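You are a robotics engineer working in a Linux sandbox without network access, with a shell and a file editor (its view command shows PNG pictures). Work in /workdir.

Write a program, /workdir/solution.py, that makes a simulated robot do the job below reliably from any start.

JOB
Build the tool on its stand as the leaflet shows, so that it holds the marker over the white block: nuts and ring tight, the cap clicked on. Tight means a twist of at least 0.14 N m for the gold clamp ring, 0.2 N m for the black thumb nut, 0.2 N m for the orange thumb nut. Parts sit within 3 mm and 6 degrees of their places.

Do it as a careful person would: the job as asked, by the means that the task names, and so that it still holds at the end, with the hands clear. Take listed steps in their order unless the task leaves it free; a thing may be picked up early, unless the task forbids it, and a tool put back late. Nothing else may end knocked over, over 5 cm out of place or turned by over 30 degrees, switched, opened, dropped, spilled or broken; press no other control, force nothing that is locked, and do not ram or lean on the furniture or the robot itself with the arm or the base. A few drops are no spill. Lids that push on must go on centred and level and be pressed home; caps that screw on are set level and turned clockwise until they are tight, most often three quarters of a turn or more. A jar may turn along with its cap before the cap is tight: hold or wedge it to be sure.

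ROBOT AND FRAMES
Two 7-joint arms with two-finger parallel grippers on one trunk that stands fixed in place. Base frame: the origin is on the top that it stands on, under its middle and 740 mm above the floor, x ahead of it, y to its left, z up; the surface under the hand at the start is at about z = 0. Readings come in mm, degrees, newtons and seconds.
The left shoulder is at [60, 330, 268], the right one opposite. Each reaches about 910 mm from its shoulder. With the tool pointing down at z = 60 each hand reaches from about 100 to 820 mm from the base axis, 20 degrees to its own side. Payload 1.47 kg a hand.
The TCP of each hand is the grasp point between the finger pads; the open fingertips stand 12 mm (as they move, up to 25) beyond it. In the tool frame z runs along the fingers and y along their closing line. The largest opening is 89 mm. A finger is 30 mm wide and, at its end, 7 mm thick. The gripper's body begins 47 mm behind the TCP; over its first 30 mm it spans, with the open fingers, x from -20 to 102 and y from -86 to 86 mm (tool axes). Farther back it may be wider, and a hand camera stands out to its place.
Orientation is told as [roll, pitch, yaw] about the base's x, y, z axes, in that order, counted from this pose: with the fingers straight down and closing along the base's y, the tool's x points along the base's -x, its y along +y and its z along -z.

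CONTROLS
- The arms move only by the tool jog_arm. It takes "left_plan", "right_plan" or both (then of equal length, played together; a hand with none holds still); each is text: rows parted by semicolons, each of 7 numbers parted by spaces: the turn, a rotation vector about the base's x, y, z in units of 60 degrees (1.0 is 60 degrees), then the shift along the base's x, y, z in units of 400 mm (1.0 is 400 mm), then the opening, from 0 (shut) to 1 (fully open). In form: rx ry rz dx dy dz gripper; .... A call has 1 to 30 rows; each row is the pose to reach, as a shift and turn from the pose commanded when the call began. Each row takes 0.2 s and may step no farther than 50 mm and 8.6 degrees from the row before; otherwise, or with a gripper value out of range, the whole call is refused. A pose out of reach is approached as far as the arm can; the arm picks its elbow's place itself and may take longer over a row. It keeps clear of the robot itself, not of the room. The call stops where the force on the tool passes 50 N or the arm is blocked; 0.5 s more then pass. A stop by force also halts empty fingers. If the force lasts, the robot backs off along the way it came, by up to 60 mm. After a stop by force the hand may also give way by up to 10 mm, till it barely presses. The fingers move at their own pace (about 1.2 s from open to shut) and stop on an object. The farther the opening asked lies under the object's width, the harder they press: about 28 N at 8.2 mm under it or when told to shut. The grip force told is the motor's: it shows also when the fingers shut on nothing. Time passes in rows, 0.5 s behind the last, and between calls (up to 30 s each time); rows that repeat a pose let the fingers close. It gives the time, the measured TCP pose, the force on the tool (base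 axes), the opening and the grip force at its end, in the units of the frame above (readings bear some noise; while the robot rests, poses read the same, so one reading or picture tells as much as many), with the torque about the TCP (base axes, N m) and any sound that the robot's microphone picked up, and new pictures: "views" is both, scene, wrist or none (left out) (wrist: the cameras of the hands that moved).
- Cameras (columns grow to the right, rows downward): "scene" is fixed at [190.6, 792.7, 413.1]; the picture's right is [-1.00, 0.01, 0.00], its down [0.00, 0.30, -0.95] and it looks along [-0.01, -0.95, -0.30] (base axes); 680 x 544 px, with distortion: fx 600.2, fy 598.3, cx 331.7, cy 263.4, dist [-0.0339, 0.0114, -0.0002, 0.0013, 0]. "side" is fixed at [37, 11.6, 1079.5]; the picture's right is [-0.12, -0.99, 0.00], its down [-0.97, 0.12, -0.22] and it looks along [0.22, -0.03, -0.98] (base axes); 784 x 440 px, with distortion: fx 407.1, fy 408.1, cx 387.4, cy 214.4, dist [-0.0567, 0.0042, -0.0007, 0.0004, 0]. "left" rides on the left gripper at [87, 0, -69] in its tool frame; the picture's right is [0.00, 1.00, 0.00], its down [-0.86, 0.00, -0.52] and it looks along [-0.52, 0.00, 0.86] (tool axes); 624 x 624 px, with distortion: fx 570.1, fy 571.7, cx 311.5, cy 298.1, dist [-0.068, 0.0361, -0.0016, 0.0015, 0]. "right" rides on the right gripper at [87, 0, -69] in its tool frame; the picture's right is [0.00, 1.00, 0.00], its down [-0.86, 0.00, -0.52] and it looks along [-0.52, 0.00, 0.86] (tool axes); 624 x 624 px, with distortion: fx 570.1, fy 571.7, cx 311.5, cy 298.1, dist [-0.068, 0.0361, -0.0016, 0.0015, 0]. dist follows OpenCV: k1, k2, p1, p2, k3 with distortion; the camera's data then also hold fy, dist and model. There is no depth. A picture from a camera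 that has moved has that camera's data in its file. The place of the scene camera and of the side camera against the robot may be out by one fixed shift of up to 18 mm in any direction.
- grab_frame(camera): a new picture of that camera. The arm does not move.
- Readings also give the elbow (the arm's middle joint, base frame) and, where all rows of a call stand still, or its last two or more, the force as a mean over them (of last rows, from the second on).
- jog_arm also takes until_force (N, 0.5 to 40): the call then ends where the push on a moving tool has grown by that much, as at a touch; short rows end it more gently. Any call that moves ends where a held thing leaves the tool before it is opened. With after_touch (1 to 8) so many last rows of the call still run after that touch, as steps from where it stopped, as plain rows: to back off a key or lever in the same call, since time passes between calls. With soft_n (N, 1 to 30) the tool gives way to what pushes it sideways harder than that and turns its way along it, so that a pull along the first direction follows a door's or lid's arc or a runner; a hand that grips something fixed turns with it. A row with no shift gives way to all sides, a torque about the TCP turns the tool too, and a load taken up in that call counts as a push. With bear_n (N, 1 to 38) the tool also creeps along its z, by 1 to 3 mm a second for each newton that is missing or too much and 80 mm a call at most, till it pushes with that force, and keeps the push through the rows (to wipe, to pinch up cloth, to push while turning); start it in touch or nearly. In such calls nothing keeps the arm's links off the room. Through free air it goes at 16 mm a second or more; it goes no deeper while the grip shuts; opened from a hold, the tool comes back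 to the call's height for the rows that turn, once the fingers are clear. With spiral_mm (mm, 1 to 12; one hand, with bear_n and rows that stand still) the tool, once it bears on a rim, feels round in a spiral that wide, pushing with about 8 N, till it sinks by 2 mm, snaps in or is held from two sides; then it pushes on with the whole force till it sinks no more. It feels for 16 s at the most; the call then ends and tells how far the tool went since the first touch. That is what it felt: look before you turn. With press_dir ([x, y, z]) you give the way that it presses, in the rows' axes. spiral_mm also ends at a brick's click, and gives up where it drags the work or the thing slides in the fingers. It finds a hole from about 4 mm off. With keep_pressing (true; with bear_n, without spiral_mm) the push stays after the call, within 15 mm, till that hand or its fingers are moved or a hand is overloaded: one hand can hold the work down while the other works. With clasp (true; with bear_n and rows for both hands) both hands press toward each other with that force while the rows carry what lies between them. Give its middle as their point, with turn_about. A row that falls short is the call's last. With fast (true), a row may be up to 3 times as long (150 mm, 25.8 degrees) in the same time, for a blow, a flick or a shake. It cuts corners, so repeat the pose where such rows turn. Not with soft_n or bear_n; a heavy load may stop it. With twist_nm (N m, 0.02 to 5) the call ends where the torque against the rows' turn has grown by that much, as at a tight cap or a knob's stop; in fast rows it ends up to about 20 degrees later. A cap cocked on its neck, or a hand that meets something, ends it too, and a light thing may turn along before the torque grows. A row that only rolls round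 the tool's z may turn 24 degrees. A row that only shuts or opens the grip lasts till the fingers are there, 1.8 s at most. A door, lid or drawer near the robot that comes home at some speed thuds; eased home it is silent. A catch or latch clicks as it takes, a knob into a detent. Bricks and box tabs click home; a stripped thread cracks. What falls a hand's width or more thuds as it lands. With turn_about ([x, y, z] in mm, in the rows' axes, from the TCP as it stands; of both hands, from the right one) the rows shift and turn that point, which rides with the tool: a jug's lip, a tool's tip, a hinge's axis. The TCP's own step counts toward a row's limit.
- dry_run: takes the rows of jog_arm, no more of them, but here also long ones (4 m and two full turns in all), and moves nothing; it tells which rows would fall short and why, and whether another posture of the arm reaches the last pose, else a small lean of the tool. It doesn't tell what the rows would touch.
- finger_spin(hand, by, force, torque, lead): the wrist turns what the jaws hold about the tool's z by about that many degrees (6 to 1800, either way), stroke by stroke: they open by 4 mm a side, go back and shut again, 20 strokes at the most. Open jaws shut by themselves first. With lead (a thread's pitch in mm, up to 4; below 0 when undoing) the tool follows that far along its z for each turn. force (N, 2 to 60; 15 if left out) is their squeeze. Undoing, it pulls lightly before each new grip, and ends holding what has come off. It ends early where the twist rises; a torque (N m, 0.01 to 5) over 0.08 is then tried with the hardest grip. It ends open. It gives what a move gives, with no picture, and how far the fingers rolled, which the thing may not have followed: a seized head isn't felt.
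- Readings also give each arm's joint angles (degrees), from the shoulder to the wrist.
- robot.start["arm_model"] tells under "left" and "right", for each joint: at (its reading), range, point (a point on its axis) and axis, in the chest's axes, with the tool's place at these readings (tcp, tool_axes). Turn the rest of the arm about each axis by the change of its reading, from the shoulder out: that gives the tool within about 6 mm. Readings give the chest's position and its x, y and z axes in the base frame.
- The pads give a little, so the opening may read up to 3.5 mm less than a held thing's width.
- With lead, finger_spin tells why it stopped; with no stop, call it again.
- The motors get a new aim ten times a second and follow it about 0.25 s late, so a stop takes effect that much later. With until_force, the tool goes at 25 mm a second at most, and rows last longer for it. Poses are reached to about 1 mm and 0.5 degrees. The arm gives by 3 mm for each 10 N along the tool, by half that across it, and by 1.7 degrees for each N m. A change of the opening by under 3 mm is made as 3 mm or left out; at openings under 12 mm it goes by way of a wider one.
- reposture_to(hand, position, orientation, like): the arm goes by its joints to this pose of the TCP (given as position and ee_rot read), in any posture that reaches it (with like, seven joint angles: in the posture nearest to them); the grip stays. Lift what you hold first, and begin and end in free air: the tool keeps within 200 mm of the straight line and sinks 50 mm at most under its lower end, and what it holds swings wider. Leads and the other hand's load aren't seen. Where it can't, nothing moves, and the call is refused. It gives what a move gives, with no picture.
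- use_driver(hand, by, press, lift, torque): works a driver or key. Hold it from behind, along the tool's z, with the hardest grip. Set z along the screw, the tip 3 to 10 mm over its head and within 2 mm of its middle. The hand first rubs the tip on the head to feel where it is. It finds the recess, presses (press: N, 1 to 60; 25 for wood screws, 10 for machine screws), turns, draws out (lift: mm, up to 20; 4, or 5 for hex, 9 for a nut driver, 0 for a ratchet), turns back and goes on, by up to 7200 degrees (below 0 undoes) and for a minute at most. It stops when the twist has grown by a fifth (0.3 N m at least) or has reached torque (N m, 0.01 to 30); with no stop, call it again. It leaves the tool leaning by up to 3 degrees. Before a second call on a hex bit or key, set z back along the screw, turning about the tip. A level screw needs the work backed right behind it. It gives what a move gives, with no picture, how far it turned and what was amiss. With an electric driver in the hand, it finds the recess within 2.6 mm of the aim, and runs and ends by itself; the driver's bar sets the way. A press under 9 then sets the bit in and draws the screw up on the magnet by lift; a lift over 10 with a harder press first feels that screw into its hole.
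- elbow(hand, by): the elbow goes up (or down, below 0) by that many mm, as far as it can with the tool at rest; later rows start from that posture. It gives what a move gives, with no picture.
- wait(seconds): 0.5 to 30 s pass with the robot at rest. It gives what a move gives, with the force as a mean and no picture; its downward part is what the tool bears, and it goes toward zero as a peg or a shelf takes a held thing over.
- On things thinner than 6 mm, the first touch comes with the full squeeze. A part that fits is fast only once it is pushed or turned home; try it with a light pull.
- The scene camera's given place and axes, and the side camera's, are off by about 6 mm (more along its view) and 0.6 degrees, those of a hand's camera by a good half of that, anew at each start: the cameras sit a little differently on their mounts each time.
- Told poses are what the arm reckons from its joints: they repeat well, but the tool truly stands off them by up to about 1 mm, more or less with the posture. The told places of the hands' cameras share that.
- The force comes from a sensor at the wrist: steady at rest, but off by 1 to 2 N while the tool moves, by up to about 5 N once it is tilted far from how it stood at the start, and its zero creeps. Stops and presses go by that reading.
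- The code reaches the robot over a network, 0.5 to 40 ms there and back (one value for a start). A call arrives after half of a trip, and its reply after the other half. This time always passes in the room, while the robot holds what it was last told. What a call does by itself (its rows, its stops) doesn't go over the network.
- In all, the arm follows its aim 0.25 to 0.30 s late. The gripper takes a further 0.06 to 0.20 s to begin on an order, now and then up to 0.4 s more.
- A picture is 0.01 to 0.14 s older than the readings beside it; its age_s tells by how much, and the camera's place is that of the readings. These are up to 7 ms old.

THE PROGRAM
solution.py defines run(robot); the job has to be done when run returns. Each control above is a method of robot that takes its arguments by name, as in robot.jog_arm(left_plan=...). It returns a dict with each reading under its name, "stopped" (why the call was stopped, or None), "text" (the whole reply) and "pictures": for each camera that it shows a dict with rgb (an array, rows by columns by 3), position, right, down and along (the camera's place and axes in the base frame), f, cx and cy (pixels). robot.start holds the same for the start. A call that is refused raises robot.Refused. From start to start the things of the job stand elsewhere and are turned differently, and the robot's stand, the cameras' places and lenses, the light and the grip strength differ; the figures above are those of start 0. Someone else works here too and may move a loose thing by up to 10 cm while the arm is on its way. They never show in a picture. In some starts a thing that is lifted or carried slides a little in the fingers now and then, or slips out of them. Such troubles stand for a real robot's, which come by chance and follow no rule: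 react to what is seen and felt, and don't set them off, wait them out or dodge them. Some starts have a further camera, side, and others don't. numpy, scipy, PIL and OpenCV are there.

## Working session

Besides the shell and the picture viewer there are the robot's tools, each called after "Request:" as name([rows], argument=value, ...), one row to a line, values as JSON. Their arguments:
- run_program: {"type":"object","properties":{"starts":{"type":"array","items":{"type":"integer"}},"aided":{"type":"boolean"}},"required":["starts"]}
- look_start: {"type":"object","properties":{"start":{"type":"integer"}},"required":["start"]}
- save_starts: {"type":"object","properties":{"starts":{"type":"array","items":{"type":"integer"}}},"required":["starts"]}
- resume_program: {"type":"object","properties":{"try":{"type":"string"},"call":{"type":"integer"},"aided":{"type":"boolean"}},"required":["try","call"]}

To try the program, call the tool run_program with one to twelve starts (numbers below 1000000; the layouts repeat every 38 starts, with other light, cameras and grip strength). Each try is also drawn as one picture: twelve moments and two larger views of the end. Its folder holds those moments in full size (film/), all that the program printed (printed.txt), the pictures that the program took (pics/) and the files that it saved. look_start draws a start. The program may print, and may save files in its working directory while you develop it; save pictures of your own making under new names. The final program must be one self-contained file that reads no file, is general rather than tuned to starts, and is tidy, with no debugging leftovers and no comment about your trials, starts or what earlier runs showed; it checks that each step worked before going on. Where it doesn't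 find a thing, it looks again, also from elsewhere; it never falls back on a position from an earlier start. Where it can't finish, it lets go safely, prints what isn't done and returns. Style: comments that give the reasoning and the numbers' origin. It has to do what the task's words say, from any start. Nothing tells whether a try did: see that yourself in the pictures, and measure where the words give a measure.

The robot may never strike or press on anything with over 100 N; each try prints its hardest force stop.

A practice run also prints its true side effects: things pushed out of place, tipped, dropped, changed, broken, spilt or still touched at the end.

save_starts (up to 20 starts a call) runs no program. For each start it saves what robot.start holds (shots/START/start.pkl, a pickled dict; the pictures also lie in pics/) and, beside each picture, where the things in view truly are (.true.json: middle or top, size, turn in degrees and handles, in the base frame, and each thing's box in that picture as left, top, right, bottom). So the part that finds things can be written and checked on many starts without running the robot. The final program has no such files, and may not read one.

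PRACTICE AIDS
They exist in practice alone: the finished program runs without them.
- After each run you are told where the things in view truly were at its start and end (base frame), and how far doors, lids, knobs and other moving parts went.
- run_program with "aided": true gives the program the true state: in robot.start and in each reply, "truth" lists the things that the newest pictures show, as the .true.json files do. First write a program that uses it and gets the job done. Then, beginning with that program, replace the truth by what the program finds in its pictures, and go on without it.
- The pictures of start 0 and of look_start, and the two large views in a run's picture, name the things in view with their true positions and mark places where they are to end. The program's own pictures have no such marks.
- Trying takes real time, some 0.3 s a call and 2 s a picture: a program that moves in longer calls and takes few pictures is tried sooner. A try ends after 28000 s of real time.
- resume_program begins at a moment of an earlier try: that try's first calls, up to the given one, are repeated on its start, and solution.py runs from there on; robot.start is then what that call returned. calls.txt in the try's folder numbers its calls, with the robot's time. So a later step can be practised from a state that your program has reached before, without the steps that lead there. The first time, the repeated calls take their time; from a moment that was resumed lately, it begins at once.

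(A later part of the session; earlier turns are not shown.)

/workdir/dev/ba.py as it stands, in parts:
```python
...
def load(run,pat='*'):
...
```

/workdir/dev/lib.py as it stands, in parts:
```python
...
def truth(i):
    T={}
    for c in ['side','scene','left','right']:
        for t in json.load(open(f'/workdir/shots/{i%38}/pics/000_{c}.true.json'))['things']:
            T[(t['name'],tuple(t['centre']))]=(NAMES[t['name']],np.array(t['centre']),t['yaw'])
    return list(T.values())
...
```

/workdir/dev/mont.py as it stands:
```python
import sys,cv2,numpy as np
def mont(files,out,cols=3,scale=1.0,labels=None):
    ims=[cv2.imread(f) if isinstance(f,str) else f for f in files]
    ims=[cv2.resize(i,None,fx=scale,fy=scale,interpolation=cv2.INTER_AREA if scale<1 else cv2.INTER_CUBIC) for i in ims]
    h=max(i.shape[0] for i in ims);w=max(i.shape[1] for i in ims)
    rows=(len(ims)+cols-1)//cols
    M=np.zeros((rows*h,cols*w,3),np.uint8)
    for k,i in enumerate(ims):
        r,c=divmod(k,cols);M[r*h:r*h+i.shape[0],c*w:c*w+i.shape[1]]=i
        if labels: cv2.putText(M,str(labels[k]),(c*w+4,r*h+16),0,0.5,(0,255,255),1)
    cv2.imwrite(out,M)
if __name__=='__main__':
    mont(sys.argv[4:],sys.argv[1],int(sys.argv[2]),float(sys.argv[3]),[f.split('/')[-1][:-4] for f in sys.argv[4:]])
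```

```bash
cd /workdir && cat src/h_job.py; cat dev/hooks.py dev/mk.py dev/r1.py
```

```text
# ---------------------------------------------------------------- handling a part

class Step:
    """One part's place: a pose in the frame of the thing that carries it.

    entry is the height over the seat at which the part first meets its pin or hole.
    """

    def __init__(self, kind, base, place, yaws, entry, torque=0.0, leeway=0.0, drop=0.0):
        self.kind, self.base, self.place, self.yaws = kind, base, place, yaws
        self.entry, self.torque, self.leeway, self.drop = entry, torque, leeway, drop
        self.thing = None

    def seats(self):
        return [self.base.thing.pose @ pose(*self.place, yaw) @ pose(z=self.drop) for yaw in self.yaws]


def leaflet(stand):
    """The steps in the leaflet's order."""
    base = Step("stand", None, None, None, 0)
    base.thing = stand
    body = Step("body", base, (STUDS[0] - BAR_HOLES[0], 0, 87), (0,), 20)
    rods = [Step("rod", body, (ROD_HOLE[0], side * ROD_HOLE[1], 4), ANY, 20) for side in (-1, 1)]
    carriage = Step("carriage", body, (ROD_HOLE[0] - CARRIAGE_HOLES, 0, 23.8), (0,), 75)
    marker = Step("marker", carriage, (HOLDER, 0, -27), ANY, 63)
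    return [Step("mount", base, (PEG, 0, PLATE_TOP), ACROSS, 6),
            Step("block", base, (PEG, 0, PLATE_TOP + 24.3), (0,), 9.5),
            *(Step("post", base, (x, 0, PLATE_TOP), SQUARE, STUD_TOP - PLATE_TOP) for x in STUDS),
            body,
            *(Step("black nut", base, (x, 0, 100.8), ANY, 6.2, torque=0.2) for x in STUDS),
            *rods,
            carriage,
            *(Step("spring", body, (ROD_HOLE[0], side * ROD_HOLE[1], 53.5), ANY, 35, drop=10) for side in (-1, 1)),
            Step("plate", body, (COLUMN_STUD + 11, 0, 88.8), (0,), 19.2),
            Step("orange nut", body, (COLUMN_STUD, 0, 100.7), ANY, 7.3, torque=0.2),
            marker,
            Step("ring", carriage, (HOLDER, 0, 30), ANY, 66, torque=0.14),
            Step("cap", marker, (0, 0, 91), ANY, 31)]


SHINY = ("rod", "spring")
IN_HAND = (1.5, 0.5, 0.1, 0.3, 1.0, 1.0)    # the pads fix y and two of the turns (tool axes)


def relocate(cell, view, thing):
    """Measure a loose thing again from close by."""
    others = cell.solids(without=[thing])
    if thing.kind in TOP_FACES:
        found = [fit(view, thing.shape, thing.pose, reaches=(12, 8, 5, 3, 2, 2), others=others)[::-1]]
        if found[0][0] < 0.6:
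            found = search(view, thing.kind, thing.pose[:2, 3], 30, others=others)
        if not found or found[0][0] < 0.5:
            raise Trouble(f"the {thing.kind} is not where it was")
        thing.pose = found[0][1]
        return
    rack = cell.all_of("rack")[0]
    inside = [t for t in cell.things if t.kind in ("rod", "spring", "cap", "marker") and not t.placed]
    T, support = fit(view, rack.shape, rack.pose, reaches=(16, 10, 6, 3, 2, 2), others=cell.solids(without=[rack]))
    change, rack.pose = T @ inverse(rack.pose), T
    for t in inside:
        t.pose = change @ t.pose
    if thing.kind not in SHINY:
        thing.pose = fit(view, thing.shape, thing.pose, (1, 1, 0.05, 1, 1, 0.01),
                         reaches=(16, 10, 6, 3, 2, 2), others=cell.solids(without=[thing]))[0]


def measure_hold(hand, view):
    """Follow the load's sliding in the fingers. The model's own errors drop out, as only the change counts."""
    thing = hand.load
    if thing.kind in SHINY:
        return
    T, support = fit(view, thing.shape, view.tool @ hand.seen, IN_HAND, (10, 6, 4, 3, 2, 2), axes=view.tool)
    seen = inverse(view.tool) @ T
    hand.hold, hand.seen = seen @ inverse(hand.seen) @ hand.hold, seen
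    thing.pose = view.tool @ hand.hold


def take(pick, thing):
    hand, cell = pick.hand, pick.hand.cell
    hand.travel(backed(pick.start @ inverse(pick.hold), APPROACH), pick.joints, opening=pick.opening)
    relocate(cell, hand.look(), thing)
    # A round or square part may have been measured in another of its like turns.
    turn = wrap(yaw_of(inverse(thing.pose) @ pick.start))
    period = 1e-6 if thing.kind in ROUND else {"post": 90, "mount": 180}.get(thing.kind, 360)
    thing.pose = thing.pose @ pose(yaw=period * round(turn / period))
    T = thing.pose @ inverse(pick.hold)
    depth = carry(pick.hold, thing.shape.skin)[:, 2].min()
    hand.move(backed(T, fingertip(pick.opening) - depth + 6))
    if hand.feel([T], 8):
        raise Trouble(f"the fingers met something on the way to the {thing.kind}")
    hand.set_fingers(0)
    if not -4.5 < hand.width - pick.width < 2:
        raise Trouble(f"the fingers closed to {hand.width:.0f} mm on the {thing.kind}")
    # The pads have centred the part and turned it square, and it still stands on the table.
    view = hand.look()
    hand.load, hand.hold = thing, inverse(view.tool) @ thing.pose
    hand.hold[1, 3] = pick.hold[1, 3]
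    if thing.kind not in SHINY:
        free = (1, 1, 0.01, 0.01, 0.01, 1) if thing.kind in TOP_FACES else (1, 1, 0.01, 2, 2, 0.01)
        T = fit(view, thing.shape, view.tool @ hand.hold, free, (10, 6, 4, 3, 2, 2))[0]
        hand.hold = inverse(view.tool) @ T
        hand.seen = inverse(view.tool) @ fit(view, thing.shape, T, IN_HAND, (4, 3, 2, 2), axes=view.tool)[0]
    hand.move(backed(hand.aim, APPROACH), step=25)


def measure_work(cell, view, base):
    """Measure the stand with all that is on it, which takes out the arm's own error in this posture.

    Heights are better known than seen. The thing that is to carry the next part has
    some play of its own, so it is then measured by itself.
    """
    stand = cell.all_of("stand")[0]
    work = [t for t in cell.things if t.placed]
    T = fit(view, stand.shape, stand.pose, (1.5, 1.5, 0.01, 0.01, 0.01, 0.3), (8, 5, 3, 2),
            cell.solids(without=[stand] + work), riders=[(t.shape, t.pose) for t in work if t.kind != "spring"])[0]
    change = T @ inverse(stand.pose)
    for thing in [stand] + work:
        thing.pose = change @ thing.pose
    if base is not stand:
        base.pose = fit(view, base.shape, base.pose, (0.5, 0.5, 0.01, 0.05, 0.05, 0.5), (8, 5, 3, 2),
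                        cell.solids(without=[base]))[0]


def bring(hand, step, width):
    """Carry the load to just over its place. Returns the seat."""
    cell, thing = hand.cell, hand.load
    cost, seat, joints = best_seat(Surroundings(hand), step, hand.hold, width)
    if seat is None:
        raise Trouble(f"the {hand.side} hand can't seat the {thing.kind}")
    local = inverse(step.base.thing.pose) @ seat
    hand.travel(shifted(seat, z=step.entry + VIEW_GAP) @ inverse(hand.hold), joints)
    view = hand.look()
    thing.pose = view.tool @ hand.hold
    measure_hold(hand, view)
    measure_work(cell, view, step.base.thing)
    return step.base.thing.pose @ local


def height_over(hand, seat):
    return (inverse(seat) @ hand.pose @ hand.hold)[2, 3]


def lower(hand, seat, entry, depth=0.0):
    """Slide the load down its guide to a depth under its seat; on a rim, feel round for the hole."""
    def at(height):
        return seat @ pose(z=height) @ inverse(hand.hold)

    hand.move(at(entry + 10))
    for _ in range(4):
        heights = np.arange(height_over(hand, seat) - 1, -depth - 3.1, -1.0)
        touched = hand.feel([at(h) for h in heights if h > entry - 5 or h < 3], 6, step=40)
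        height = height_over(hand, seat)
        log("height", height, touched)
        if not touched or height < 2 - depth:
            return height
        if height > entry - 4 or hand.load.kind in ("marker", "ring", "cap"):
            hand.jog([(hand.aim, 0)] * 2, bear_n=10, spiral_mm=4)
        else:
            hand.jog([(hand.aim, 0)] * 4, bear_n=10, soft_n=2)
        seat = shifted(seat, *((hand.pose @ hand.hold)[:2, 3] - (seat @ pose(z=height))[:2, 3]))
        if height_over(hand, seat) < 1.5 - depth:
            return height_over(hand, seat)
    raise Trouble(f"the {hand.load.kind} does not go in")


def let_go(hand, width, rise):
    thing = hand.load
    thing.pose = hand.pose @ hand.hold
    hand.set_fingers(width + RELEASE)
    hand.load = None
    hand.move(shifted(hand.aim, z=rise), step=25)


def set_down(hand, pick, spot, joints):
    """Stand the load on the table."""
    thing = hand.load
    hand.travel(backed(spot @ inverse(hand.hold), APPROACH), joints)
    measure_hold(hand, hand.look())
    T = spot @ inverse(hand.hold)
    hand.move(backed(T, 8), step=25)
    hand.feel([shifted(T, z=-4)], 4, step=2)
    thing.pose = pose(*(hand.pose @ hand.hold)[:2, 3], 0, yaw_of(spot))
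    hand.set_fingers(pick.opening)
    hand.load = None
    hand.move(backed(hand.pose, APPROACH), step=25)


def fetch(cell, step, survey):
    """Get a part for the step into a hand that can seat it."""
    for _ in range(3):
        plan = next(plans(cell, step), None)
        if plan is None:
            break
        thing, pick, spot = plan
        hand = pick.hand
        log("plan", thing.kind, hand.side, pick.cost, "relay" if spot else "")
        cell.make_way(hand)
        take(pick, thing)
        if spot is None:
            return pick
        set_down(hand, pick, *spot)
    raise Trouble(f"no way to take the {step.kind}")


def swing(hand, seat, width):
    """How far the hand can roll, clockwise and anticlockwise, with a nut run down to its seat."""
    around = Surroundings(hand)
    T, boxes = seat @ inverse(hand.hold), swept(hand_boxes(width + RELEASE), 10)
    least = min(around.gap(boxes, T) - 0.5, 4)
    ends = []
    for way in (-1, 1):
        turn = 0
        while (abs(turn) < 180 and abs(hand.joints[6] - turn - 5 * way) < 168
               and around.gap(boxes, turned(T, turn + 5 * way, seat[:3, 3])) >= least):
            turn += 5 * way
        ends.append(turn)
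    return ends


def roll(hand, angle, pace, **options):
    """Turn about the tool's axis, clockwise from above, by so many degrees a row."""
    count = int(np.ceil(abs(angle) / pace))
    return hand.jog([(hand.aim @ pose(yaw=angle * k / count), hand.opening) for k in range(1, count + 1)], **options)


def regrip(hand, angle, width, sink):
    start = shifted(hand.aim @ pose(yaw=-angle), z=-sink)
    count = int(np.ceil(angle / 24))
    rows = [hand.aim] + [hand.aim @ pose(yaw=-angle * k / count) for k in range(1, count + 1)] + [start]
    hand.jog([(T, width + RELEASE) for T in rows] + [(start, 0)])


def screw(hand, step, seat, width):
    """Set a nut on its thread and turn it, stroke by stroke, until it is tight."""
    clockwise, back = swing(hand, seat, width)
    stroke = min(back - clockwise, 180)
    begin = np.clip(stroke / 2, clockwise + stroke, back)
    seat = turned(seat, begin, seat[:3, 3])
    log("swing", clockwise, back, begin)
    hand.move(seat @ pose(z=step.entry + 3) @ inverse(hand.hold))
    hand.feel([seat @ pose(z=step.entry - 6) @ inverse(hand.hold)], 4, step=1)
    log("touch", height_over(hand, seat))
    roll(hand, stroke, 12, bear_n=5)
    log("after", height_over(hand, seat))
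    here = hand.aim
    hand.feel([shifted(here, z=3)], 4, step=0.5)
    log("pull", height_over(hand, seat))
    hand.move(shifted(here, z=1.0))
    turned_by = 0
    for _ in range(80):
        regrip(hand, stroke, width, stroke / 360)
        begin_joint = hand.joints[6]
        stopped = roll(hand, stroke, 24 if turned_by < 360 * (step.entry - 2) - stroke else 8, twist_nm=0.1)
        turned_by += stroke
        if stopped:
            break
    log("turned", turned_by)
    still = 0
    for _ in range(20):
        before = hand.pose
        left = stroke - (hand.joints[6] - begin_joint)
        if left < 8:
            regrip(hand, stroke - left, width, 0)
            continue
        stopped = roll(hand, min(left, 28), 1, twist_nm=1.65 * step.torque)
        gain = -turn_between(before, hand.pose)[2]
        log("gain", gain)
        still = still + 1 if stopped and gain < 2 else 0
        if still == 2:
            break


def do_step(cell, step, survey):
    pick = fetch(cell, step, survey)
    hand, thing = pick.hand, pick.hand.load
    seat = bring(hand, step, pick.width)
    if step.kind == "ring":
        lower(hand, seat, step.entry, -9)
        log("here", hand.pose[:3, 3]); hand.look()
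        seat = shifted(seat, *((hand.pose @ hand.hold)[:2, 3] - seat[:2, 3])); step.entry = 6
        screw(hand, step, seat, pick.width); step.entry = 66
    elif step.torque:
        screw(hand, step, seat, pick.width)
    elif step.kind == "cap":
        try: lower(hand, seat, step.entry, -8)
        except Trouble: pass
        for f in (5, 10, 15, 20, 25, 30):
            hand.jog([(hand.aim, 0)] * 6, bear_n=f); log("height", height_over(hand, seat))
    else:
        lower(hand, seat, step.entry)
    let_go(hand, pick.width, step.entry + VIEW_GAP + 20)
    thing.pose, thing.placed, step.thing = seat @ pose(z=-step.drop), True, thing
    view = hand.look()
    measure_work(cell, view, step.base.thing)
    fit(view, thing.shape, thing.pose, (0.5, 0.5, 3, 2, 2, 2), (10, 6, 4, 3, 2, 2), cell.solids(without=[thing]))

# ---- development hooks
import pickle, time, base64, traceback, sys
np.set_printoptions(precision=2, suppress=True, linewidth=220)
class D: n = 0; cell = None; file = None; fits = []; t0 = time.time(); looks = []; truth = {}
def log(*a):
    if D.file is None: D.file = open('log.txt', 'w')
    print(*[round(float(x), 2) if isinstance(x, (float, np.floating)) else x for x in a], file=D.file, flush=True)
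_call = Cell.call
def _logged_call(self, control, **k):
    D.cell = self
    try: r = _call(self, control, **k)
    except Trouble as e:
        D.n += 1; log('  #%d' % D.n, control, 'REFUSED', e); raise
    D.n += 1
    side = k.get('hand') or k.get('camera') or ('left' if 'left_plan' in k else 'right')
    if control == 'grab_frame':
        if 'truth' in r: D.truth[D.n] = r['truth']
        log('  #%d look %s' % (D.n, side)); return r
    extra = {a: b for a, b in k.items() if not a.endswith('_plan') and a not in ('views', 'hand', 'position', 'orientation', 'like')}
    if control == 'dry_run': log('  #%d dry' % D.n, r['text'][:200]); return r
    known = ('time_s', 'chest', 'left_', 'right_')
    more = [l for l in r['text'].split('\n') if l and not l.startswith(known) and 'joints allow' not in l]
    log('  #%d t%.0f/%.0f %s %s' % (D.n, r['time_s'], time.time() - D.t0, control[:3], side[0]), len(k.get(side + '_plan', '').split(';')), extra or '', r[side + '_position'], r[side + '_ee_rot'],
        'F', r[side + '_force'], 'M', r[side + '_torque'], 'w', r[side + '_grip_width'], r[side + '_gripper_force'], *more)
    return r
Cell.call = _logged_call
_look = Hand.look
def _numbered_look(self):
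    v = _look(self); v.n = D.n; D.looks.append(D.n); return v
Hand.look = _numbered_look
KIND = {id(s): k for k, s in SHAPES.items()}
_fit = fit
def fit(view, shape, T, free=ON_TABLE, reaches=(6, 4, 3, 2, 2), others=(), axes=None, riders=()):
    R, s = _fit(view, shape, T, free, reaches, others, axes, riders)
    who = sys._getframe(1).f_code.co_name
    if who not in ('search', '<listcomp>', 'calibrate'):
        A = (np.eye(4) if axes is None else axes)[:3, :3]
        log('    fit', who, KIND.get(id(shape)), 'sup %.2f' % s, 'd', A.T @ (carry(R, shape.middle) - carry(T, shape.middle)), A.T @ turn_between(T, R))
        D.fits.append(dict(n=getattr(view, 'n', 0), side=view.hand.side, mount=view.hand.mount.copy(), opening=view.opening, who=who, kind=KIND.get(id(shape)), T0=T, T=R, sup=s, free=free, axes=axes, reaches=reaches,
                           riders=[(KIND.get(id(a)), b) for a, b in riders], others=[(KIND.get(id(a)), b) for a, b in others]))
    return R, s
_search = search
def search(view, kind, around, radius, count=4, others=()):
    r = _search(view, kind, around, radius, count, others)
    if radius < 300:
        log('    search', kind, radius, [(round(float(s), 2), (T[:2, 3] - around).round(1).tolist()) for s, T in r])
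        for s, T in r[:1]: D.fits.append(dict(n=getattr(view, 'n', 0), side=view.hand.side, mount=view.hand.mount.copy(), opening=view.opening, who='search', kind=kind, T0=T, T=T, sup=s, riders=[], others=[(KIND.get(id(a)), b) for a, b in others]))
    return r
def snapshot(cell, steps, name):
    st = dict(n=D.n, things=[{k: v for k, v in t.__dict__.items() if k != 'shape'} for t in cell.things],
              hands=[dict(mount=h.mount, aim=h.aim, seen=getattr(h, 'seen', None), opening=h.opening, hold=h.hold, load=cell.things.index(h.load) if h.load else None) for h in cell.hands],
              steps=[cell.things.index(s.thing) if s.thing else None for s in steps], model=D.model,
              readings={k: v for k, v in cell.readings.items() if k not in ('pictures', 'truth')})
    pickle.dump(st, open('state_%s.pkl' % name, 'wb')); pickle.dump((D.fits, D.looks), open('fits.pkl', 'wb')); pickle.dump(D.truth, open('truth.pkl', 'wb'))
def restore(robot, st):
    robot.start['arm_model'] = st['model']; cell = Cell(robot); cell.things = []
    for d in st['things']:
        t = Thing(d['kind'], d['pose']); t.__dict__.update(d); cell.things.append(t)
    for h, d in zip(cell.hands, st['hands']):
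        h.__dict__.update(d); h.load = None if d['load'] is None else cell.things[d['load']]
    steps = leaflet(cell.all_of('stand')[0])
    for s, k in zip(steps, st['steps']): s.thing = None if k is None else cell.things[k]
    D.n = st['n']; D.model = st['model']
    return cell, steps
"""mk.py runner [last] [state.pkl]"""
import sys,glob,base64,ast,pickle
src=''.join(open(f).read() for f in sorted(glob.glob('/workdir/src/[a-y]_*.py')))+open('/workdir/dev/hooks.py').read()
last=int(sys.argv[2]) if len(sys.argv)>2 else 99
st=base64.b64encode(open(sys.argv[3],'rb').read()).decode() if len(sys.argv)>3 else ''
if st: print('resume at call',pickle.load(open(sys.argv[3],'rb'))['n'])
src+=f'\nLAST={last}\nSTATE={st!r}\n'+open('/workdir/dev/'+sys.argv[1]).read()
ast.parse(src); open('/workdir/solution.py','w').write(src)

def run(robot):
    steps = []
    try:
        if STATE:
            cell, steps = restore(robot, pickle.loads(base64.b64decode(STATE))); survey = Survey(cell)
        else:
            D.model = robot.start['arm_model']; cell = Cell(robot); survey = Survey(cell); survey.run()
            steps = leaflet(cell.all_of('stand')[0])
            for t in cell.things: log(t.kind, t.pose[:3, 3], yaw_of(t.pose))
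        D.steps = steps
        for k, step in enumerate(steps[:LAST]):
            if step.thing: continue
            snapshot(cell, steps, k); log('STEP', k, step.kind, 'at call', D.n)
            do_step(cell, step, survey)
    except Exception as e:
        log(traceback.format_exc()); print('ENDED', repr(e))
    if steps: snapshot(cell, steps, 'end')
    for h in cell.hands: log(h.side, h.mount[:3, 3], turn_between(np.eye(4), h.mount))
```

```bash
cd /workdir && ls runs | tail -40; ls runs/022_start10 runs/022_start10/pics | head -60; cat dev/lib.py dev/fake.py dev/sf.py dev/lg.sh dev/e7.py
```

```text
003_start0
004_start0
005_start0
006_start0
006_start15
006_start21
006_start23
007_start0
008_start0
009_start0
010_start0
011_start0
012_start0
013_start0
014_start0
015_start0
016_start0
017_start1
017_start10
017_start2
017_start3
017_start4
017_start5
017_start6
017_start7
017_start8
017_start9
018_start10
019_start10
020_start10
021_start10
022_start10
runs/022_start10:
calls.txt
film
film.png
fits.pkl
log.txt
pics
printed.txt
solution.py
state_end.pkl
truth.pkl

runs/022_start10/pics:
031_right.json
031_right.png
035_right.json
035_right.png
040_right.json
040_right.png
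048_right.json
048_right.png
051_right.json
051_right.png
056_right.json
056_right.png
064_right.json
064_right.png
070_right.json
070_right.png
074_right.json
074_right.png
"""loads the src parts as one module namespace"""
import glob,sys,types,pickle,os,json
m=types.ModuleType('sol')
for f in sorted(glob.glob('/workdir/src/[a-y]_*.py')): exec(compile(open(f).read(),f,'exec'),m.__dict__)
globals().update({k:v for k,v in m.__dict__.items() if not k.startswith('__')})
class FakeHand:
    def __init__(s,e=np.zeros(6)):
        s.mount=np.eye(4); s.mount[:3,3]=e[:3]; s.mount[:3,:3]=Rotation.from_rotvec(e[3:],degrees=True).as_matrix()
def overlay(view,items,zoom=None,size=620,gamma=.7,rot=True):
    im=(255*(view.rgb[:,:,::-1]/255.)**gamma).astype(np.uint8); P=[]
    for it in items:
        sh,T=it[:2]; sh=SHAPES[sh] if isinstance(sh,str) else sh
        s=Sight(view,sh,T); P.append(view.project(carry(T,s.points))[0])
    A=np.concatenate(P) if P else np.zeros((0,2))
    if zoom and len(A): lo=A.min(0)-zoom; hi=A.max(0)+zoom
    else: lo=np.zeros(2); hi=view.size
    z=size/max(hi-lo); im=cv2.warpAffine(im,np.array([[z,0,-z*lo[0]],[0,z,-z*lo[1]]]),(size,size),flags=cv2.INTER_CUBIC)
    for k,p in enumerate(P):
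        for u in (p-lo)*z: cv2.circle(im,(int(u[0]*16),int(u[1]*16)),12,[(0,0,255),(0,255,0),(255,0,255),(0,255,255)][k%4],-1,cv2.LINE_AA,4)
    return cv2.rotate(im,cv2.ROTATE_180) if rot else im
NAMES={'block mount':'mount','white sample block':'block','profile post':'post','tool body':'body','marker carriage':'carriage','green spring plate':'plate','black thumb nut':'black nut','orange thumb nut':'orange nut','gold clamp ring':'ring','guide rod':'rod','coil spring':'spring','tracing marker':'marker','red pen cap':'cap'}
def truth(i):
    T={}
    for c in ['side','scene','left','right']:
        for t in json.load(open(f'/workdir/shots/{i%38}/pics/000_{c}.true.json'))['things']:
            T[(t['name'],tuple(t['centre']))]=(NAMES[t['name']],np.array(t['centre']),t['yaw'])
    return list(T.values())
def picture(run,n,side):
    looks=pickle.load(open(f'/workdir/runs/{run}/fits.pkl','rb'))[1]
    f=sorted(glob.glob(f'/workdir/runs/{run}/pics/*.json'),key=lambda f:int(os.path.basename(f).split('_')[0]))[looks.index(n)-len(looks)][:-5]
    p=json.load(open(f+'.json')); p['rgb']=cv2.imread(f+'.png')[:,:,::-1].copy(); return p
def view_of(run,f):
    h=FakeHand(); h.mount=f['mount']; return View(picture(run,f['n'],f['side']),h,f['opening'])
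"""a kinematic stand-in for the robot, for planning checks"""
import sys; sys.path.insert(0,'/workdir/dev')
from lib import *
class Refused(Exception): pass
class Fake:
    Refused=Refused
    def __init__(s,i):
        s.start=pickle.load(open(f'/workdir/shots/{i%38}/start.pkl','rb')); s.r=dict(s.start)
        s.arm={h:Arm(s.start['arm_model'][h],pose(*s.start['chest position'])) for h in('left','right')}; s.n=0
    def setq(s,h,q,T):
        s.r=dict(s.r); s.r[h+'_joint angles']=list(q); s.r[h+'_position']=list(T[:3,3]); s.r[h+'_ee_rot']=list(Rotation.from_matrix((T@DOWN)[:3,:3]).as_euler('xyz',degrees=True)); s.r['stopped']=None; s.n+=1
        return s.r
    def reposture_to(s,hand,position,orientation,like): return s.setq(hand,like,pose(*position,*orientation[::-1])@DOWN)
    def jog_arm(s,**k):
        h='left' if 'left_plan' in k else 'right'; row=np.array(k[h+'_plan'].split(';')[-1].split(),float)
        T=pose(*s.r[h+'_position'],*s.r[h+'_ee_rot'][::-1])@DOWN; T=twisted(T,np.r_[row[3:6]*400,np.radians(row[:3]*60)],T[:3,3])
        Q=s.arm[h].postures(T); q=Q[norm(Q-s.r[h+'_joint angles']).argmin()]; s.setq(h,q,T); s.r[h+'_grip_width']=row[6]*88.8; return s.r
    def dry_run(s,**k): return {'stopped':None}
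    def grab_frame(s,camera): return {'pictures':s.start['pictures']}
def load_state(run,name):
    st=pickle.load(open(f'/workdir/runs/{run}/state_{name}.pkl','rb')); r=Fake(int(run.split('start')[1]))
    if 'readings' in st: r.r.update(st['readings']); r.start.update(st['readings'])
    cell=Cell(r); cell.things=[]
    for d in st['things']:
        t=Thing(d['kind'],d['pose']); t.__dict__.update(d); cell.things.append(t)
    for h,d in zip(cell.hands,st['hands']):
        h.__dict__.update(d); h.load=None if d['load'] is None else cell.things[d['load']]
    steps=leaflet(cell.all_of('stand')[0])
    for s,k in zip(steps,st['steps']): s.thing=None if k is None else cell.things[k]
    return cell,steps
np.set_printoptions(precision=2,suppress=True,linewidth=200)
"""sf.py run [call numbers...]: overlay of the logged fits -> view/a.png"""
from lib import *
from mont import mont
run=sys.argv[1]; fits,looks=pickle.load(open(f'/workdir/runs/{run}/fits.pkl','rb')); ims=[];lab=[]
zoom=int(os.environ.get('Z',40)); size=int(os.environ.get('S',400))
for a in sys.argv[2:]:
    n=int(a.rstrip('r')); F=[f for f in fits if f['n']==n]
    if a.endswith('r') or not F:
        ims.append(cv2.resize(cv2.rotate((255*(picture(run,n,'')['rgb'][:,:,::-1]/255.)**.7).astype(np.uint8),cv2.ROTATE_180),(size,size),interpolation=cv2.INTER_AREA)); lab.append(a); continue
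    last={}
    for f in F: last[f['who'],f['kind']]=f
    for f in last.values():
        ims.append(overlay(view_of(run,f),[(f['kind'],f['T'])]+[(k,f['T']@inverse(f['T0'])@T) for k,T in f['riders']],zoom,size)); lab.append(f"{n} {f['who']} {f['kind']} {f['sup']:.2f}")
mont(ims,'/workdir/view/a.png',min(len(ims),int(os.environ.get('C',4))),1,lab)
#!/bin/bash
# lg.sh run from-pattern [n]
awk "/$2/{f=1} f" /workdir/runs/$1/log.txt | grep -v "^  File\|^    [a-z~^]* *[a-z_.]*(\|~~~\|^Traceback" | sed 's/, /,/g; s/stopped in row/STOP/; s/(left hand): //; s/(right hand): //; s/the force on the tool changed by as.*/force/' | cut -c1-${W:-190} | head -${3:-60}

def run(robot):
    cell, steps = restore(robot, pickle.loads(base64.b64decode(STATE)))
    hand = cell.hands[1]; cell.make_way(hand)
    try:
        for kind, spot, yaw in (('rod', (200, -600), 150), ('spring', (250, -560), 200), ('cap', (190, -400), 170), ('marker', (130, -230), 160), ('rod', (300, -290), 160), ('post', (300, -630), 180)):
            thing = cell.all_of(kind)[-1]; pick = picks(hand, thing, (0,))[0]
            take(pick, thing)
            T = tool_pose((*spot, 150), yaw, 20)
            hand.travel(T); hand.set_fingers(50); hand.load = None; cell.things.remove(thing)
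            cell.call('wait', seconds=2); hand.look()
        for spot in ((220, -590), (180, -330), (300, -290)):
            for yaw in (90, 180, 270):
                for dist in (300, 200):
                    T = tool_pose((*spot, 0), yaw) @ pose(*(-CAMERA[:3, 3] - dist / 0.855 * CAMERA[:3, 2]))
                    try: hand.travel(T, opening=FULL_OPENING); hand.look()
                    except Trouble as e: log(e)
    except Exception as e:
        log(traceback.format_exc()); print('ENDED', repr(e))
    snapshot(cell, steps, 'end')
```

View /workdir/start0/pics/000_side.png

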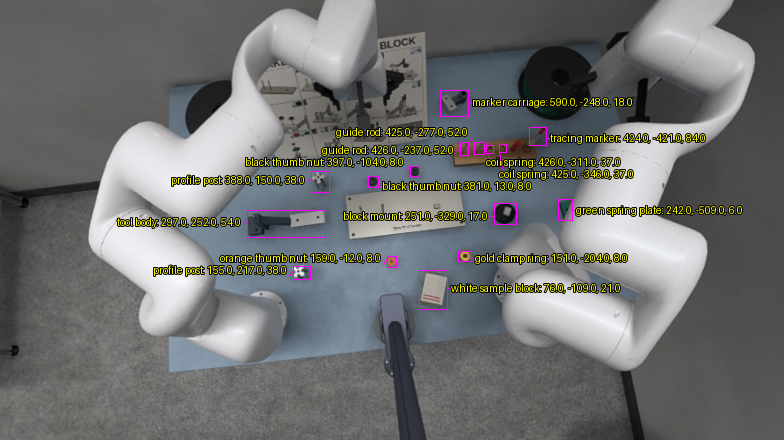

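```bash
cd /workdir && cat runs/022_start10/log.txt | grep -n "look\|REFUS\|ENDED" | head -30; cd dev && S=500 C=3 python sf.py 022_start10 40r 56r 74r
```

```text
3:  #26 look right
8:  #30 look right
14:  #36 look right
17:  #39 look right
22:  #43 look right
28:  #49 look right
33:  #54 look right
39:  #58 look right
45:  #62 reposture_to REFUSED reposture_to was refused: it found no way there; nothing movedTraceback (most recent call last):
  File "/workdir/dev/sf.py", line 9, in <module>
    ims.append(cv2.resize(cv2.rotate((255*(picture(run,n,'')['rgb'][:,:,::-1]/255.)**.7).astype(np.uint8),cv2.ROTATE_180),(size,size),interpolation=cv2.INTER_AREA)); lab.append(a); continue
                                           ~~~~~~~^^^^^^^^^^
  File "/workdir/dev/lib.py", line 30, in picture
    f=sorted(glob.glob(f'/workdir/runs/{run}/pics/*.json'),key=lambda f:int(os.path.basename(f).split('_')[0]))[looks.index(n)-len(looks)][:-5]
                                                                                                                ~~~~~~~~~~~^^^
ValueError: 40 is not in list
```

View /workdir/view/a.png

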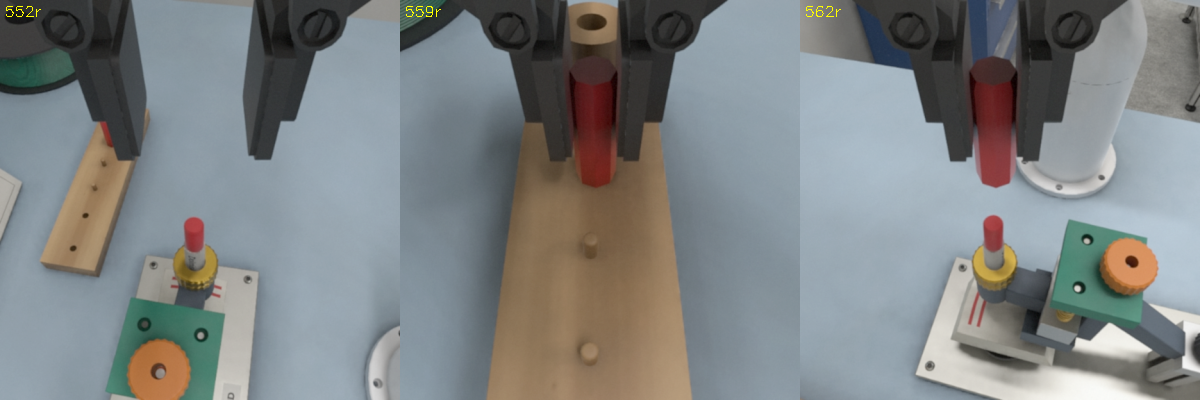

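```bash
cd /workdir/dev && S=500 C=3 python sf.py 022_start10 39r 54r 58r 36r && sed -n 1,60p ../runs/022_start10/log.txt | cut -c1-200 | tail -32
```

```text
  #50 t93/67 jog r 2  [249.7, -559.8, 150.0] [-0.1, 20.1, -160.2] F [-0.2, -0.2, 0.5] M [0.03, -0.01, 0.01] w 29.4 0.0
  #51 t94/68 jog r 3  [249.8, -559.8, 190.6] [0.0, 20.1, -160.2] F [-0.5, -0.5, 0.9] M [0.07, -0.03, 0.01] w 29.4 0.1
  #52 t96/69 rep r 1  [423.4, -556.8, 189.9] [-0.2, 0.0, -90.3] F [-0.1, 0.0, 0.2] M [0.0, -0.02, 0.0] w 29.4 0.0
  #53 t98/70 jog r 2  [423.5, -555.8, 184.3] [-0.2, -0.1, -90.3] F [0.1, 0.2, 0.0] M [-0.03, 0.01, 0.0] w 29.4 0.1
  #54 look right
    fit relocate rack sup 0.93 d [-0.41  0.39  0.  ] [ 0.   0.  -0.1]
    fit relocate cap sup 0.74 d [-0.41 -0.33  0.  ] [-0.24  0.96 -0.01]
  #55 t99/72 jog r 4  [423.3, -555.2, 97.9] [-0.9, -0.1, -90.3] F [-0.4, 0.1, 0.6] M [-0.01, -0.07, 0.0] w 29.4 0.0
  #56 t102/73 jog r 8 {'until_force': 8} [422.7, -556.2, 69.2] [-0.9, -0.1, -90.3] F [-0.5, 0.1, 0.2] M [-0.01, -0.07, 0.0] w 29.4 0.0
  #57 t103/74 jog r 2  [423.4, -555.7, 69.0] [-0.9, -0.1, -90.3] F [-0.1, 0.1, 0.3] M [0.0, -0.02, 0.0] w 15.4 27.5
  #58 look right
    fit take cap sup 0.61 d [ 0.17 -0.18  0.  ] [ 0.49 -0.84  0.  ]
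    fit take cap sup 0.58 d [-0.01  0.08 -0.  ] [-0.15 -0.02  0.01]
  #59 t105/77 jog r 6  [424.3, -554.7, 184.2] [-0.9, -0.1, -90.3] F [-0.1, -0.1, 0.3] M [0.01, -0.02, -0.01] w 15.4 28.0
  #60 t106/79 jog r 3  [424.1, -554.5, 244.4] [-0.9, -0.1, -90.3] F [-0.2, -0.1, 0.0] M [0.03, -0.03, -0.01] w 15.4 27.8
  #61 t109/81 rep r 1  [426.1, -698.4, 431.3] [59.5, -13.8, -146.3] F [-0.1, 0.8, 0.7] M [0.02, 0.04, -0.05] w 15.4 28.5
  #62 reposture_to REFUSED reposture_to was refused: it found no way there; nothing moved
Traceback (most recent call last):
  File "solution.py", line 1170, in call
    reply = getattr(self.robot, control)(**arguments)
Refused: it found no way there; nothing moved

The above exception was the direct cause of the following exception:

Traceback (most recent call last):
  File "solution.py", line 1894, in run
    hand.travel(T); hand.set_fingers(50); hand.load = None; cell.things.remove(thing)
```

View /workdir/view/a.png

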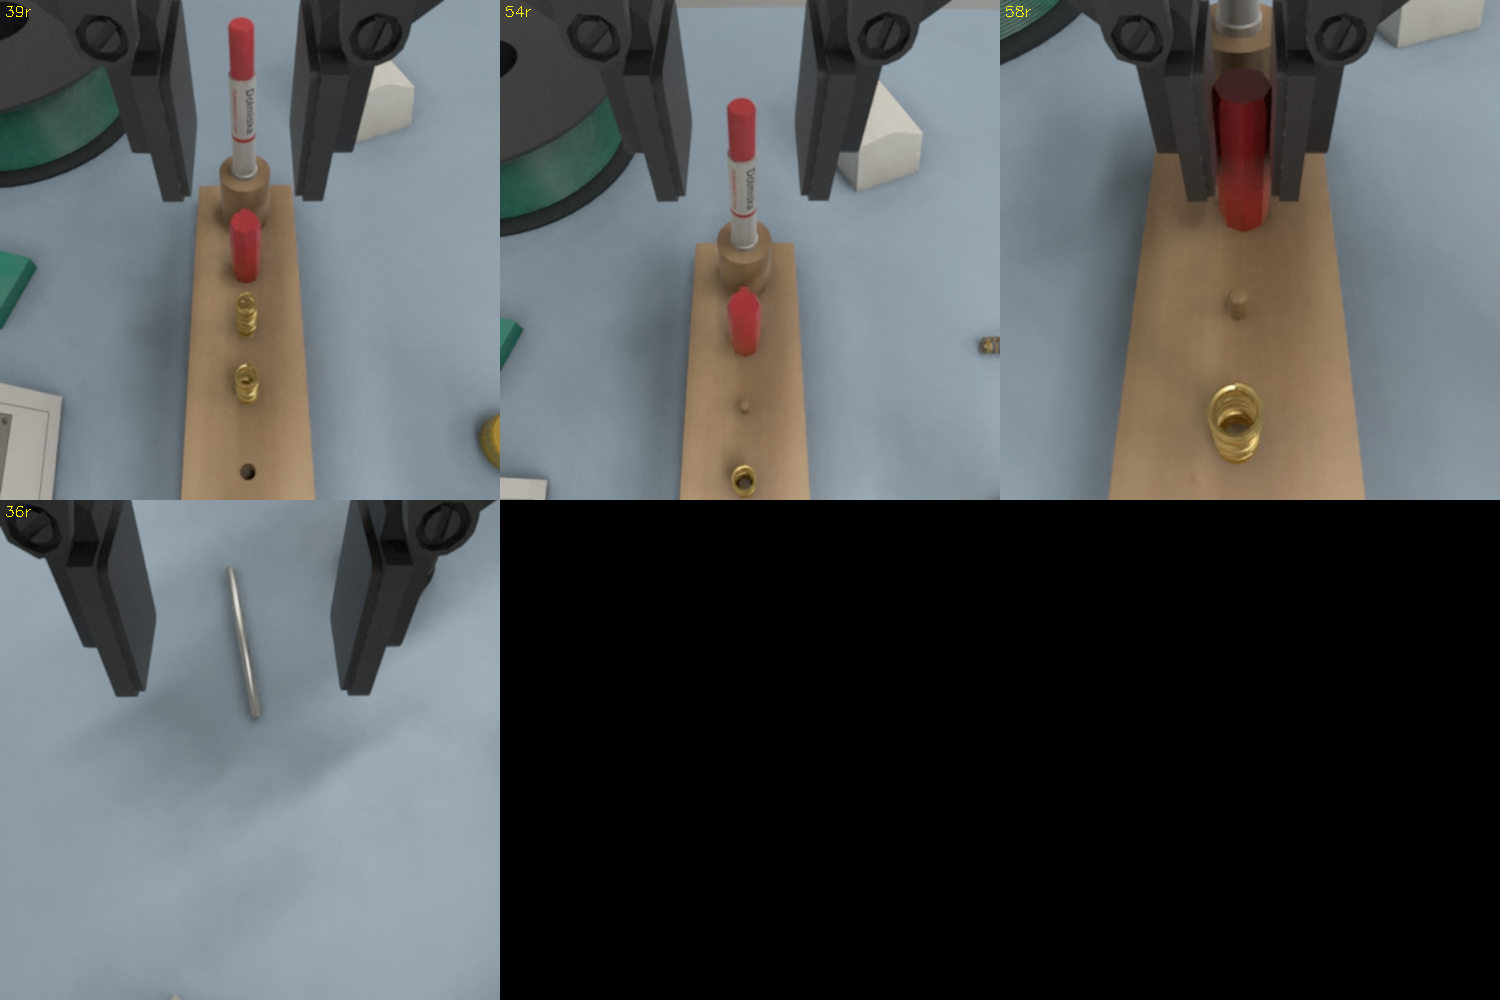

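```bash
cd /workdir && W=230 dev/lg.sh 020_start10 "STEP 16" 70; tail -30 runs/020_start10/printed.txt | cut -c1-250
```

```text
STEP 16 cap at call 552
plan cap right 0.97 
  #553 t1149/276 jog r 2  [284.2,-362.6,297.6] [-0.1,0.6,-80.6] F [-0.5,0.4,-0.9] M [-0.06,-0.09,0.0] w 29.4 0.0
  #554 t1150/277 rep r 1  [423.7,-556.0,183.6] [0.1,0.0,-90.2] F [-0.2,0.6,-1.2] M [-0.1,-0.04,0.0] w 29.4 0.1
  #555 look right
    fit relocate rack sup 0.94 d [-1.04  0.55  0.  ] [ 0.    0.   -0.32]
    fit relocate cap sup 0.59 d [-0.27 -0.18  0.  ] [-0.23  1.03 -0.01]
  #556 t1152/279 jog r 4  [423.1,-555.2,98.3] [-1.2,-0.3,-90.6] F [-0.3,0.8,-0.7] M [-0.12,-0.05,0.01] w 29.4 0.0
  #557 t1154/280 jog r 8 {'until_force': 8} [422.8,-555.6,69.5] [-1.2,-0.3,-90.6] F [-0.8,0.3,-1.0] M [-0.05,-0.11,0.01] w 29.4 0.1
  #558 t1156/282 jog r 2  [422.7,-555.5,69.5] [-1.2,-0.3,-90.6] F [-0.6,0.4,-0.9] M [-0.07,-0.08,0.01] w 15.4 28.0
  #559 look right
    fit take cap sup 0.53 d [ 0.27 -0.36  0.  ] [ 0.41 -0.05  0.  ]
    fit take cap sup 0.54 d [-0.01  0.04 -0.01] [-0.08 -0.03  0.  ]
  #560 t1158/284 jog r 6  [424.3,-555.1,184.0] [-1.3,-0.3,-90.6] F [-0.4,0.4,-1.3] M [-0.06,-0.06,0.01] w 15.4 28.2
  #561 t1160/287 rep r 1  [286.3,-360.3,296.1] [-0.4,-0.5,-165.1] F [-0.4,0.3,-1.0] M [-0.04,-0.08,0.0] w 15.4 28.4
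  #562 look right
    fit measure_hold cap sup 0.59 d [ 0.04 -0.02  0.  ] [ 0.04 -0.1  -0.  ]
    fit measure_work stand sup 0.68 d [ 0.23  0.33 -0.  ] [ 0.01 -0.   -0.27]
    fit measure_work marker sup 0.76 d [-0.17 -0.01 -0.  ] [0.01 0.   0.  ]
  #563 t1162/290 jog r 2  [285.4,-360.5,265.6] [-0.3,-0.4,-165.1] F [-0.6,0.5,-1.3] M [-0.07,-0.09,0.0] w 15.4 28.2
  #564 t1165/294 jog r 14 {'until_force': 6} [286.5,-360.6,253.0] [-0.2,-0.4,-165.1] F [-0.3,0.0,1.6] M [-0.07,-0.03,0.01] w 15.4 27.8
height 28.25 False
  #565 t1167/298 jog r 6 {'bear_n': 5} [286.5,-361.2,252.1] [-0.1,-0.2,-165.1] F [-0.5,-0.1,4.6] M [-0.13,-0.09,0.01] w 15.4 27.5
height 27.35
  #566 t1169/302 jog r 6 {'bear_n': 10} [287.6,-360.8,251.5] [0.1,-0.1,-165.2] F [-1.0,-1.1,11.2] M [-0.21,-0.06,0.01] w 15.4 27.3
height 26.75
  #567 t1170/305 jog r 6 {'bear_n': 15} [287.9,-361.3,251.3] [0.2,0.1,-165.2] F [-0.8,-0.6,14.5] M [-0.17,-0.04,0.01] w 15.4 27.7
height 26.55
  #568 t1172/308 jog r 6 {'bear_n': 20} [288.6,-360.9,251.0] [0.3,0.3,-165.2] F [-1.2,-0.4,19.6] M [-0.17,-0.07,0.0] w 15.4 28.3
height 26.25
  #569 t1174/312 jog r 6 {'bear_n': 25} [289.6,-361.5,241.3] [0.4,0.3,-165.1] F [1.3,-1.4,16.8] M [-0.27,-0.08,0.03] w 15.4 28.5
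height 16.55
  #570 t1176/317 jog r 6 {'bear_n': 30} [288.4,-361.8,213.1] [0.1,0.3,-165.2] F [-0.6,-2.7,16.2] M [-0.11,-0.06,0.02] w 15.4 27.7 heard: snap
height -11.65
  #571 t1178/322 jog r 2  [288.2,-361.7,213.5] [0.0,0.3,-165.2] F [-0.8,0.6,-1.3] M [-0.1,-0.12,0.01] w 22.1 0.2
  #572 t1180/323 jog r 5  [284.7,-360.1,293.7] [-0.3,0.0,-165.2] F [-0.5,0.6,-0.9] M [-0.09,-0.08,0.0] w 22.1 0.1
    raise Trouble(f"the {self.side} hand did not get through: {stopped or 'out of reach'}")
<run_path>.Trouble: the right hand did not get through: out of reach

left [-3.69  1.68 -0.23] [ 0.12 -0.18  0.25]
right [-1.75 -1.78 -0.17] [-0.02  0.01  0.27]
ENDED Trouble('the right hand did not get through: out of reach')
```

```bash
cd /workdir && for r in 016_start0 017_start1 017_start3 017_start5 017_start6; do echo == $r; grep -B3 "left the tool" runs/$r/log.txt | grep "^  #" | sed 's/, /,/g' | cut -c1-260; done; python - <<'E'
import pickle
t=pickle.load(open('/workdir/runs/022_start10/truth.pkl','rb'))
k=sorted(t); print(k); 
for x in t[36]: print(x)
E
```

```text
== 016_start0
  #326 t646/208 jog l 2  [429.2,-228.4,98.4] [0.0,0.1,-91.1] F [0.0,0.1,0.6] M [0.0,0.05,0.0] w 5.9 27.0
  #327 look left
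  #328 t648/210 jog l 6  [428.5,-228.8,213.9] [0.0,0.1,-91.1] F [0.3,0.3,0.4] M [-0.04,0.04,0.0] w 5.9 26.9
  #329 t651/213 rep l 1  [376.2,-169.8,244.7] [0.4,-0.2,150.2] F [0.3,0.2,1.1] M [-0.02,0.05,0.0] w 0.0 20.8 heard: thud stopped (left hand): the held thing left the tool; the commanded pose is now the measured one
== 017_start1
  #104 look left
  #105 t209/295 jog l 6  [206.7,457.0,167.1] [0.0,-14.8,-163.1] F [0.1,-0.2,-0.7] M [0.0,0.04,-0.03] w 0.0 17.0 stopped in row 5 (left hand): the held thing left the tool; the commanded pose is now the measured one
== 017_start3
  #35 look right
  #36 t95/202 jog r 6  [339.2,-277.8,139.2] [0.1,0.1,-168.1] F [0.5,-0.2,0.4] M [0.04,0.06,0.0] w 38.4 1.1 stopped in row 6 (right hand): the held thing left the tool; the commanded pose is now the measured one
== 017_start5
  #162 t369/490 jog l 6  [469.7,119.0,146.5] [0.1,0.2,32.6] F [-0.1,-0.2,-0.4] M [0.03,-0.01,-0.01] w 26.0 21.7
  #163 t371/492 rep l 1  [432.5,79.1,154.4] [-0.4,0.2,45.1] F [-2.4,-3.3,0.7] M [0.31,-0.27,0.0] w 0.0 18.2 heard: thud stopped (left hand): the held thing left the tool; the commanded pose is now the measured one
== 017_start6
  #32 look right
  #33 t81/171 jog r 6  [437.2,119.2,137.8] [0.2,0.2,-85.2] F [0.1,-0.4,0.2] M [0.05,0.01,0.01] w 15.9 1.6 stopped in row 6 (right hand): the held thing left the tool; the commanded pose is now the measured one
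[26, 30, 36, 39, 43, 49, 54, 58]
{'name': 'block mount', 'centre': [149.0, -474.0, 17.0], 'size': [56.0, 56.0, 34.0], 'yaw': 52.0, 'tilt': 0, 'foot_top_z': [0.0, 34.0]}
{'name': 'white sample block', 'centre': [337.0, -728.0, 21.0], 'size': [90.0, 54.0, 43.0], 'yaw': -67.0, 'tilt': 0, 'foot_top_z': [0.0, 43.0]}
{'name': 'profile post', 'centre': [258.0, -51.0, 38.0], 'size': [25.0, 25.0, 75.0], 'yaw': -83.0, 'tilt': 0, 'foot_top_z': [0.0, 75.0]}
{'name': 'profile post', 'centre': [441.0, -215.0, 38.0], 'size': [25.0, 25.0, 75.0], 'yaw': 174.0, 'tilt': 0, 'foot_top_z': [0.0, 75.0]}
{'name': 'tool body', 'centre': [268.0, 102.0, 54.0], 'size': [203.0, 48.0, 108.0], 'yaw': -1.0, 'tilt': 0, 'foot_top_z': [0.0, 108.0]}
{'name': 'guide rod', 'centre': [424.0, -413.0, 52.0], 'size': [6.0, 6.0, 95.0], 'yaw': -90.0, 'tilt': 3, 'foot_top_z': [4.0, 99.0]}
{'name': 'coil spring', 'centre': [425.0, -487.0, 37.0], 'size': [11.0, 11.0, 34.0], 'yaw': -90.0, 'tilt': 0, 'foot_top_z': [20.0, 54.0]}
{'name': 'guide rod', 'centre': [148.0, -573.0, 3.0], 'size': [6.0, 6.0, 95.0], 'yaw': 69.0, 'tilt': 90, 'foot_top_z': [-1.0, 7.0]}
{'name': 'coil spring', 'centre': [425.0, -522.0, 37.0], 'size': [11.0, 11.0, 34.0], 'yaw': -90.0, 'tilt': 0, 'foot_top_z': [20.0, 54.0]}
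{'name': 'marker carriage', 'centre': [418.0, -294.0, 18.0], 'size': [73.0, 48.0, 36.0], 'yaw': -76.0, 'tilt': 0, 'foot_top_z': [0.0, 36.0]}
{'name': 'green spring plate', 'centre': [587.0, -559.0, 6.0], 'size': [44.0, 48.0, 12.0], 'yaw': 74.0, 'tilt': 0, 'foot_top_z': [0.0, 12.0]}
{'name': 'tracing marker', 'centre': [425.0, -597.0, 84.0], 'size': [14.0, 14.0, 122.0], 'yaw': -90.0, 'tilt': 0, 'foot_top_z': [23.0, 145.0]}
{'name': 'black thumb nut', 'centre': [107.0, 14.0, 8.0], 'size': [26.0, 26.0, 15.0], 'yaw': -14.0, 'tilt': 0, 'foot_top_z': [0.0, 15.0]}
{'name': 'black thumb nut', 'centre': [411.0, -11.0, 8.0], 'size': [26.0, 26.0, 15.0], 'yaw': -3.0, 'tilt': 0, 'foot_top_z': [0.0, 15.0]}
{'name': 'orange thumb nut', 'centre': [96.0, -120.0, 8.0], 'size': [26.0, 26.0, 15.0], 'yaw': -167.0, 'tilt': 0, 'foot_top_z': [0.0, 15.0]}
{'name': 'gold clamp ring', 'centre': [292.0, -463.0, 8.0], 'size': [28.0, 28.0, 15.0], 'yaw': 19.0, 'tilt': 0, 'foot_top_z': [0.0, 15.0]}
```

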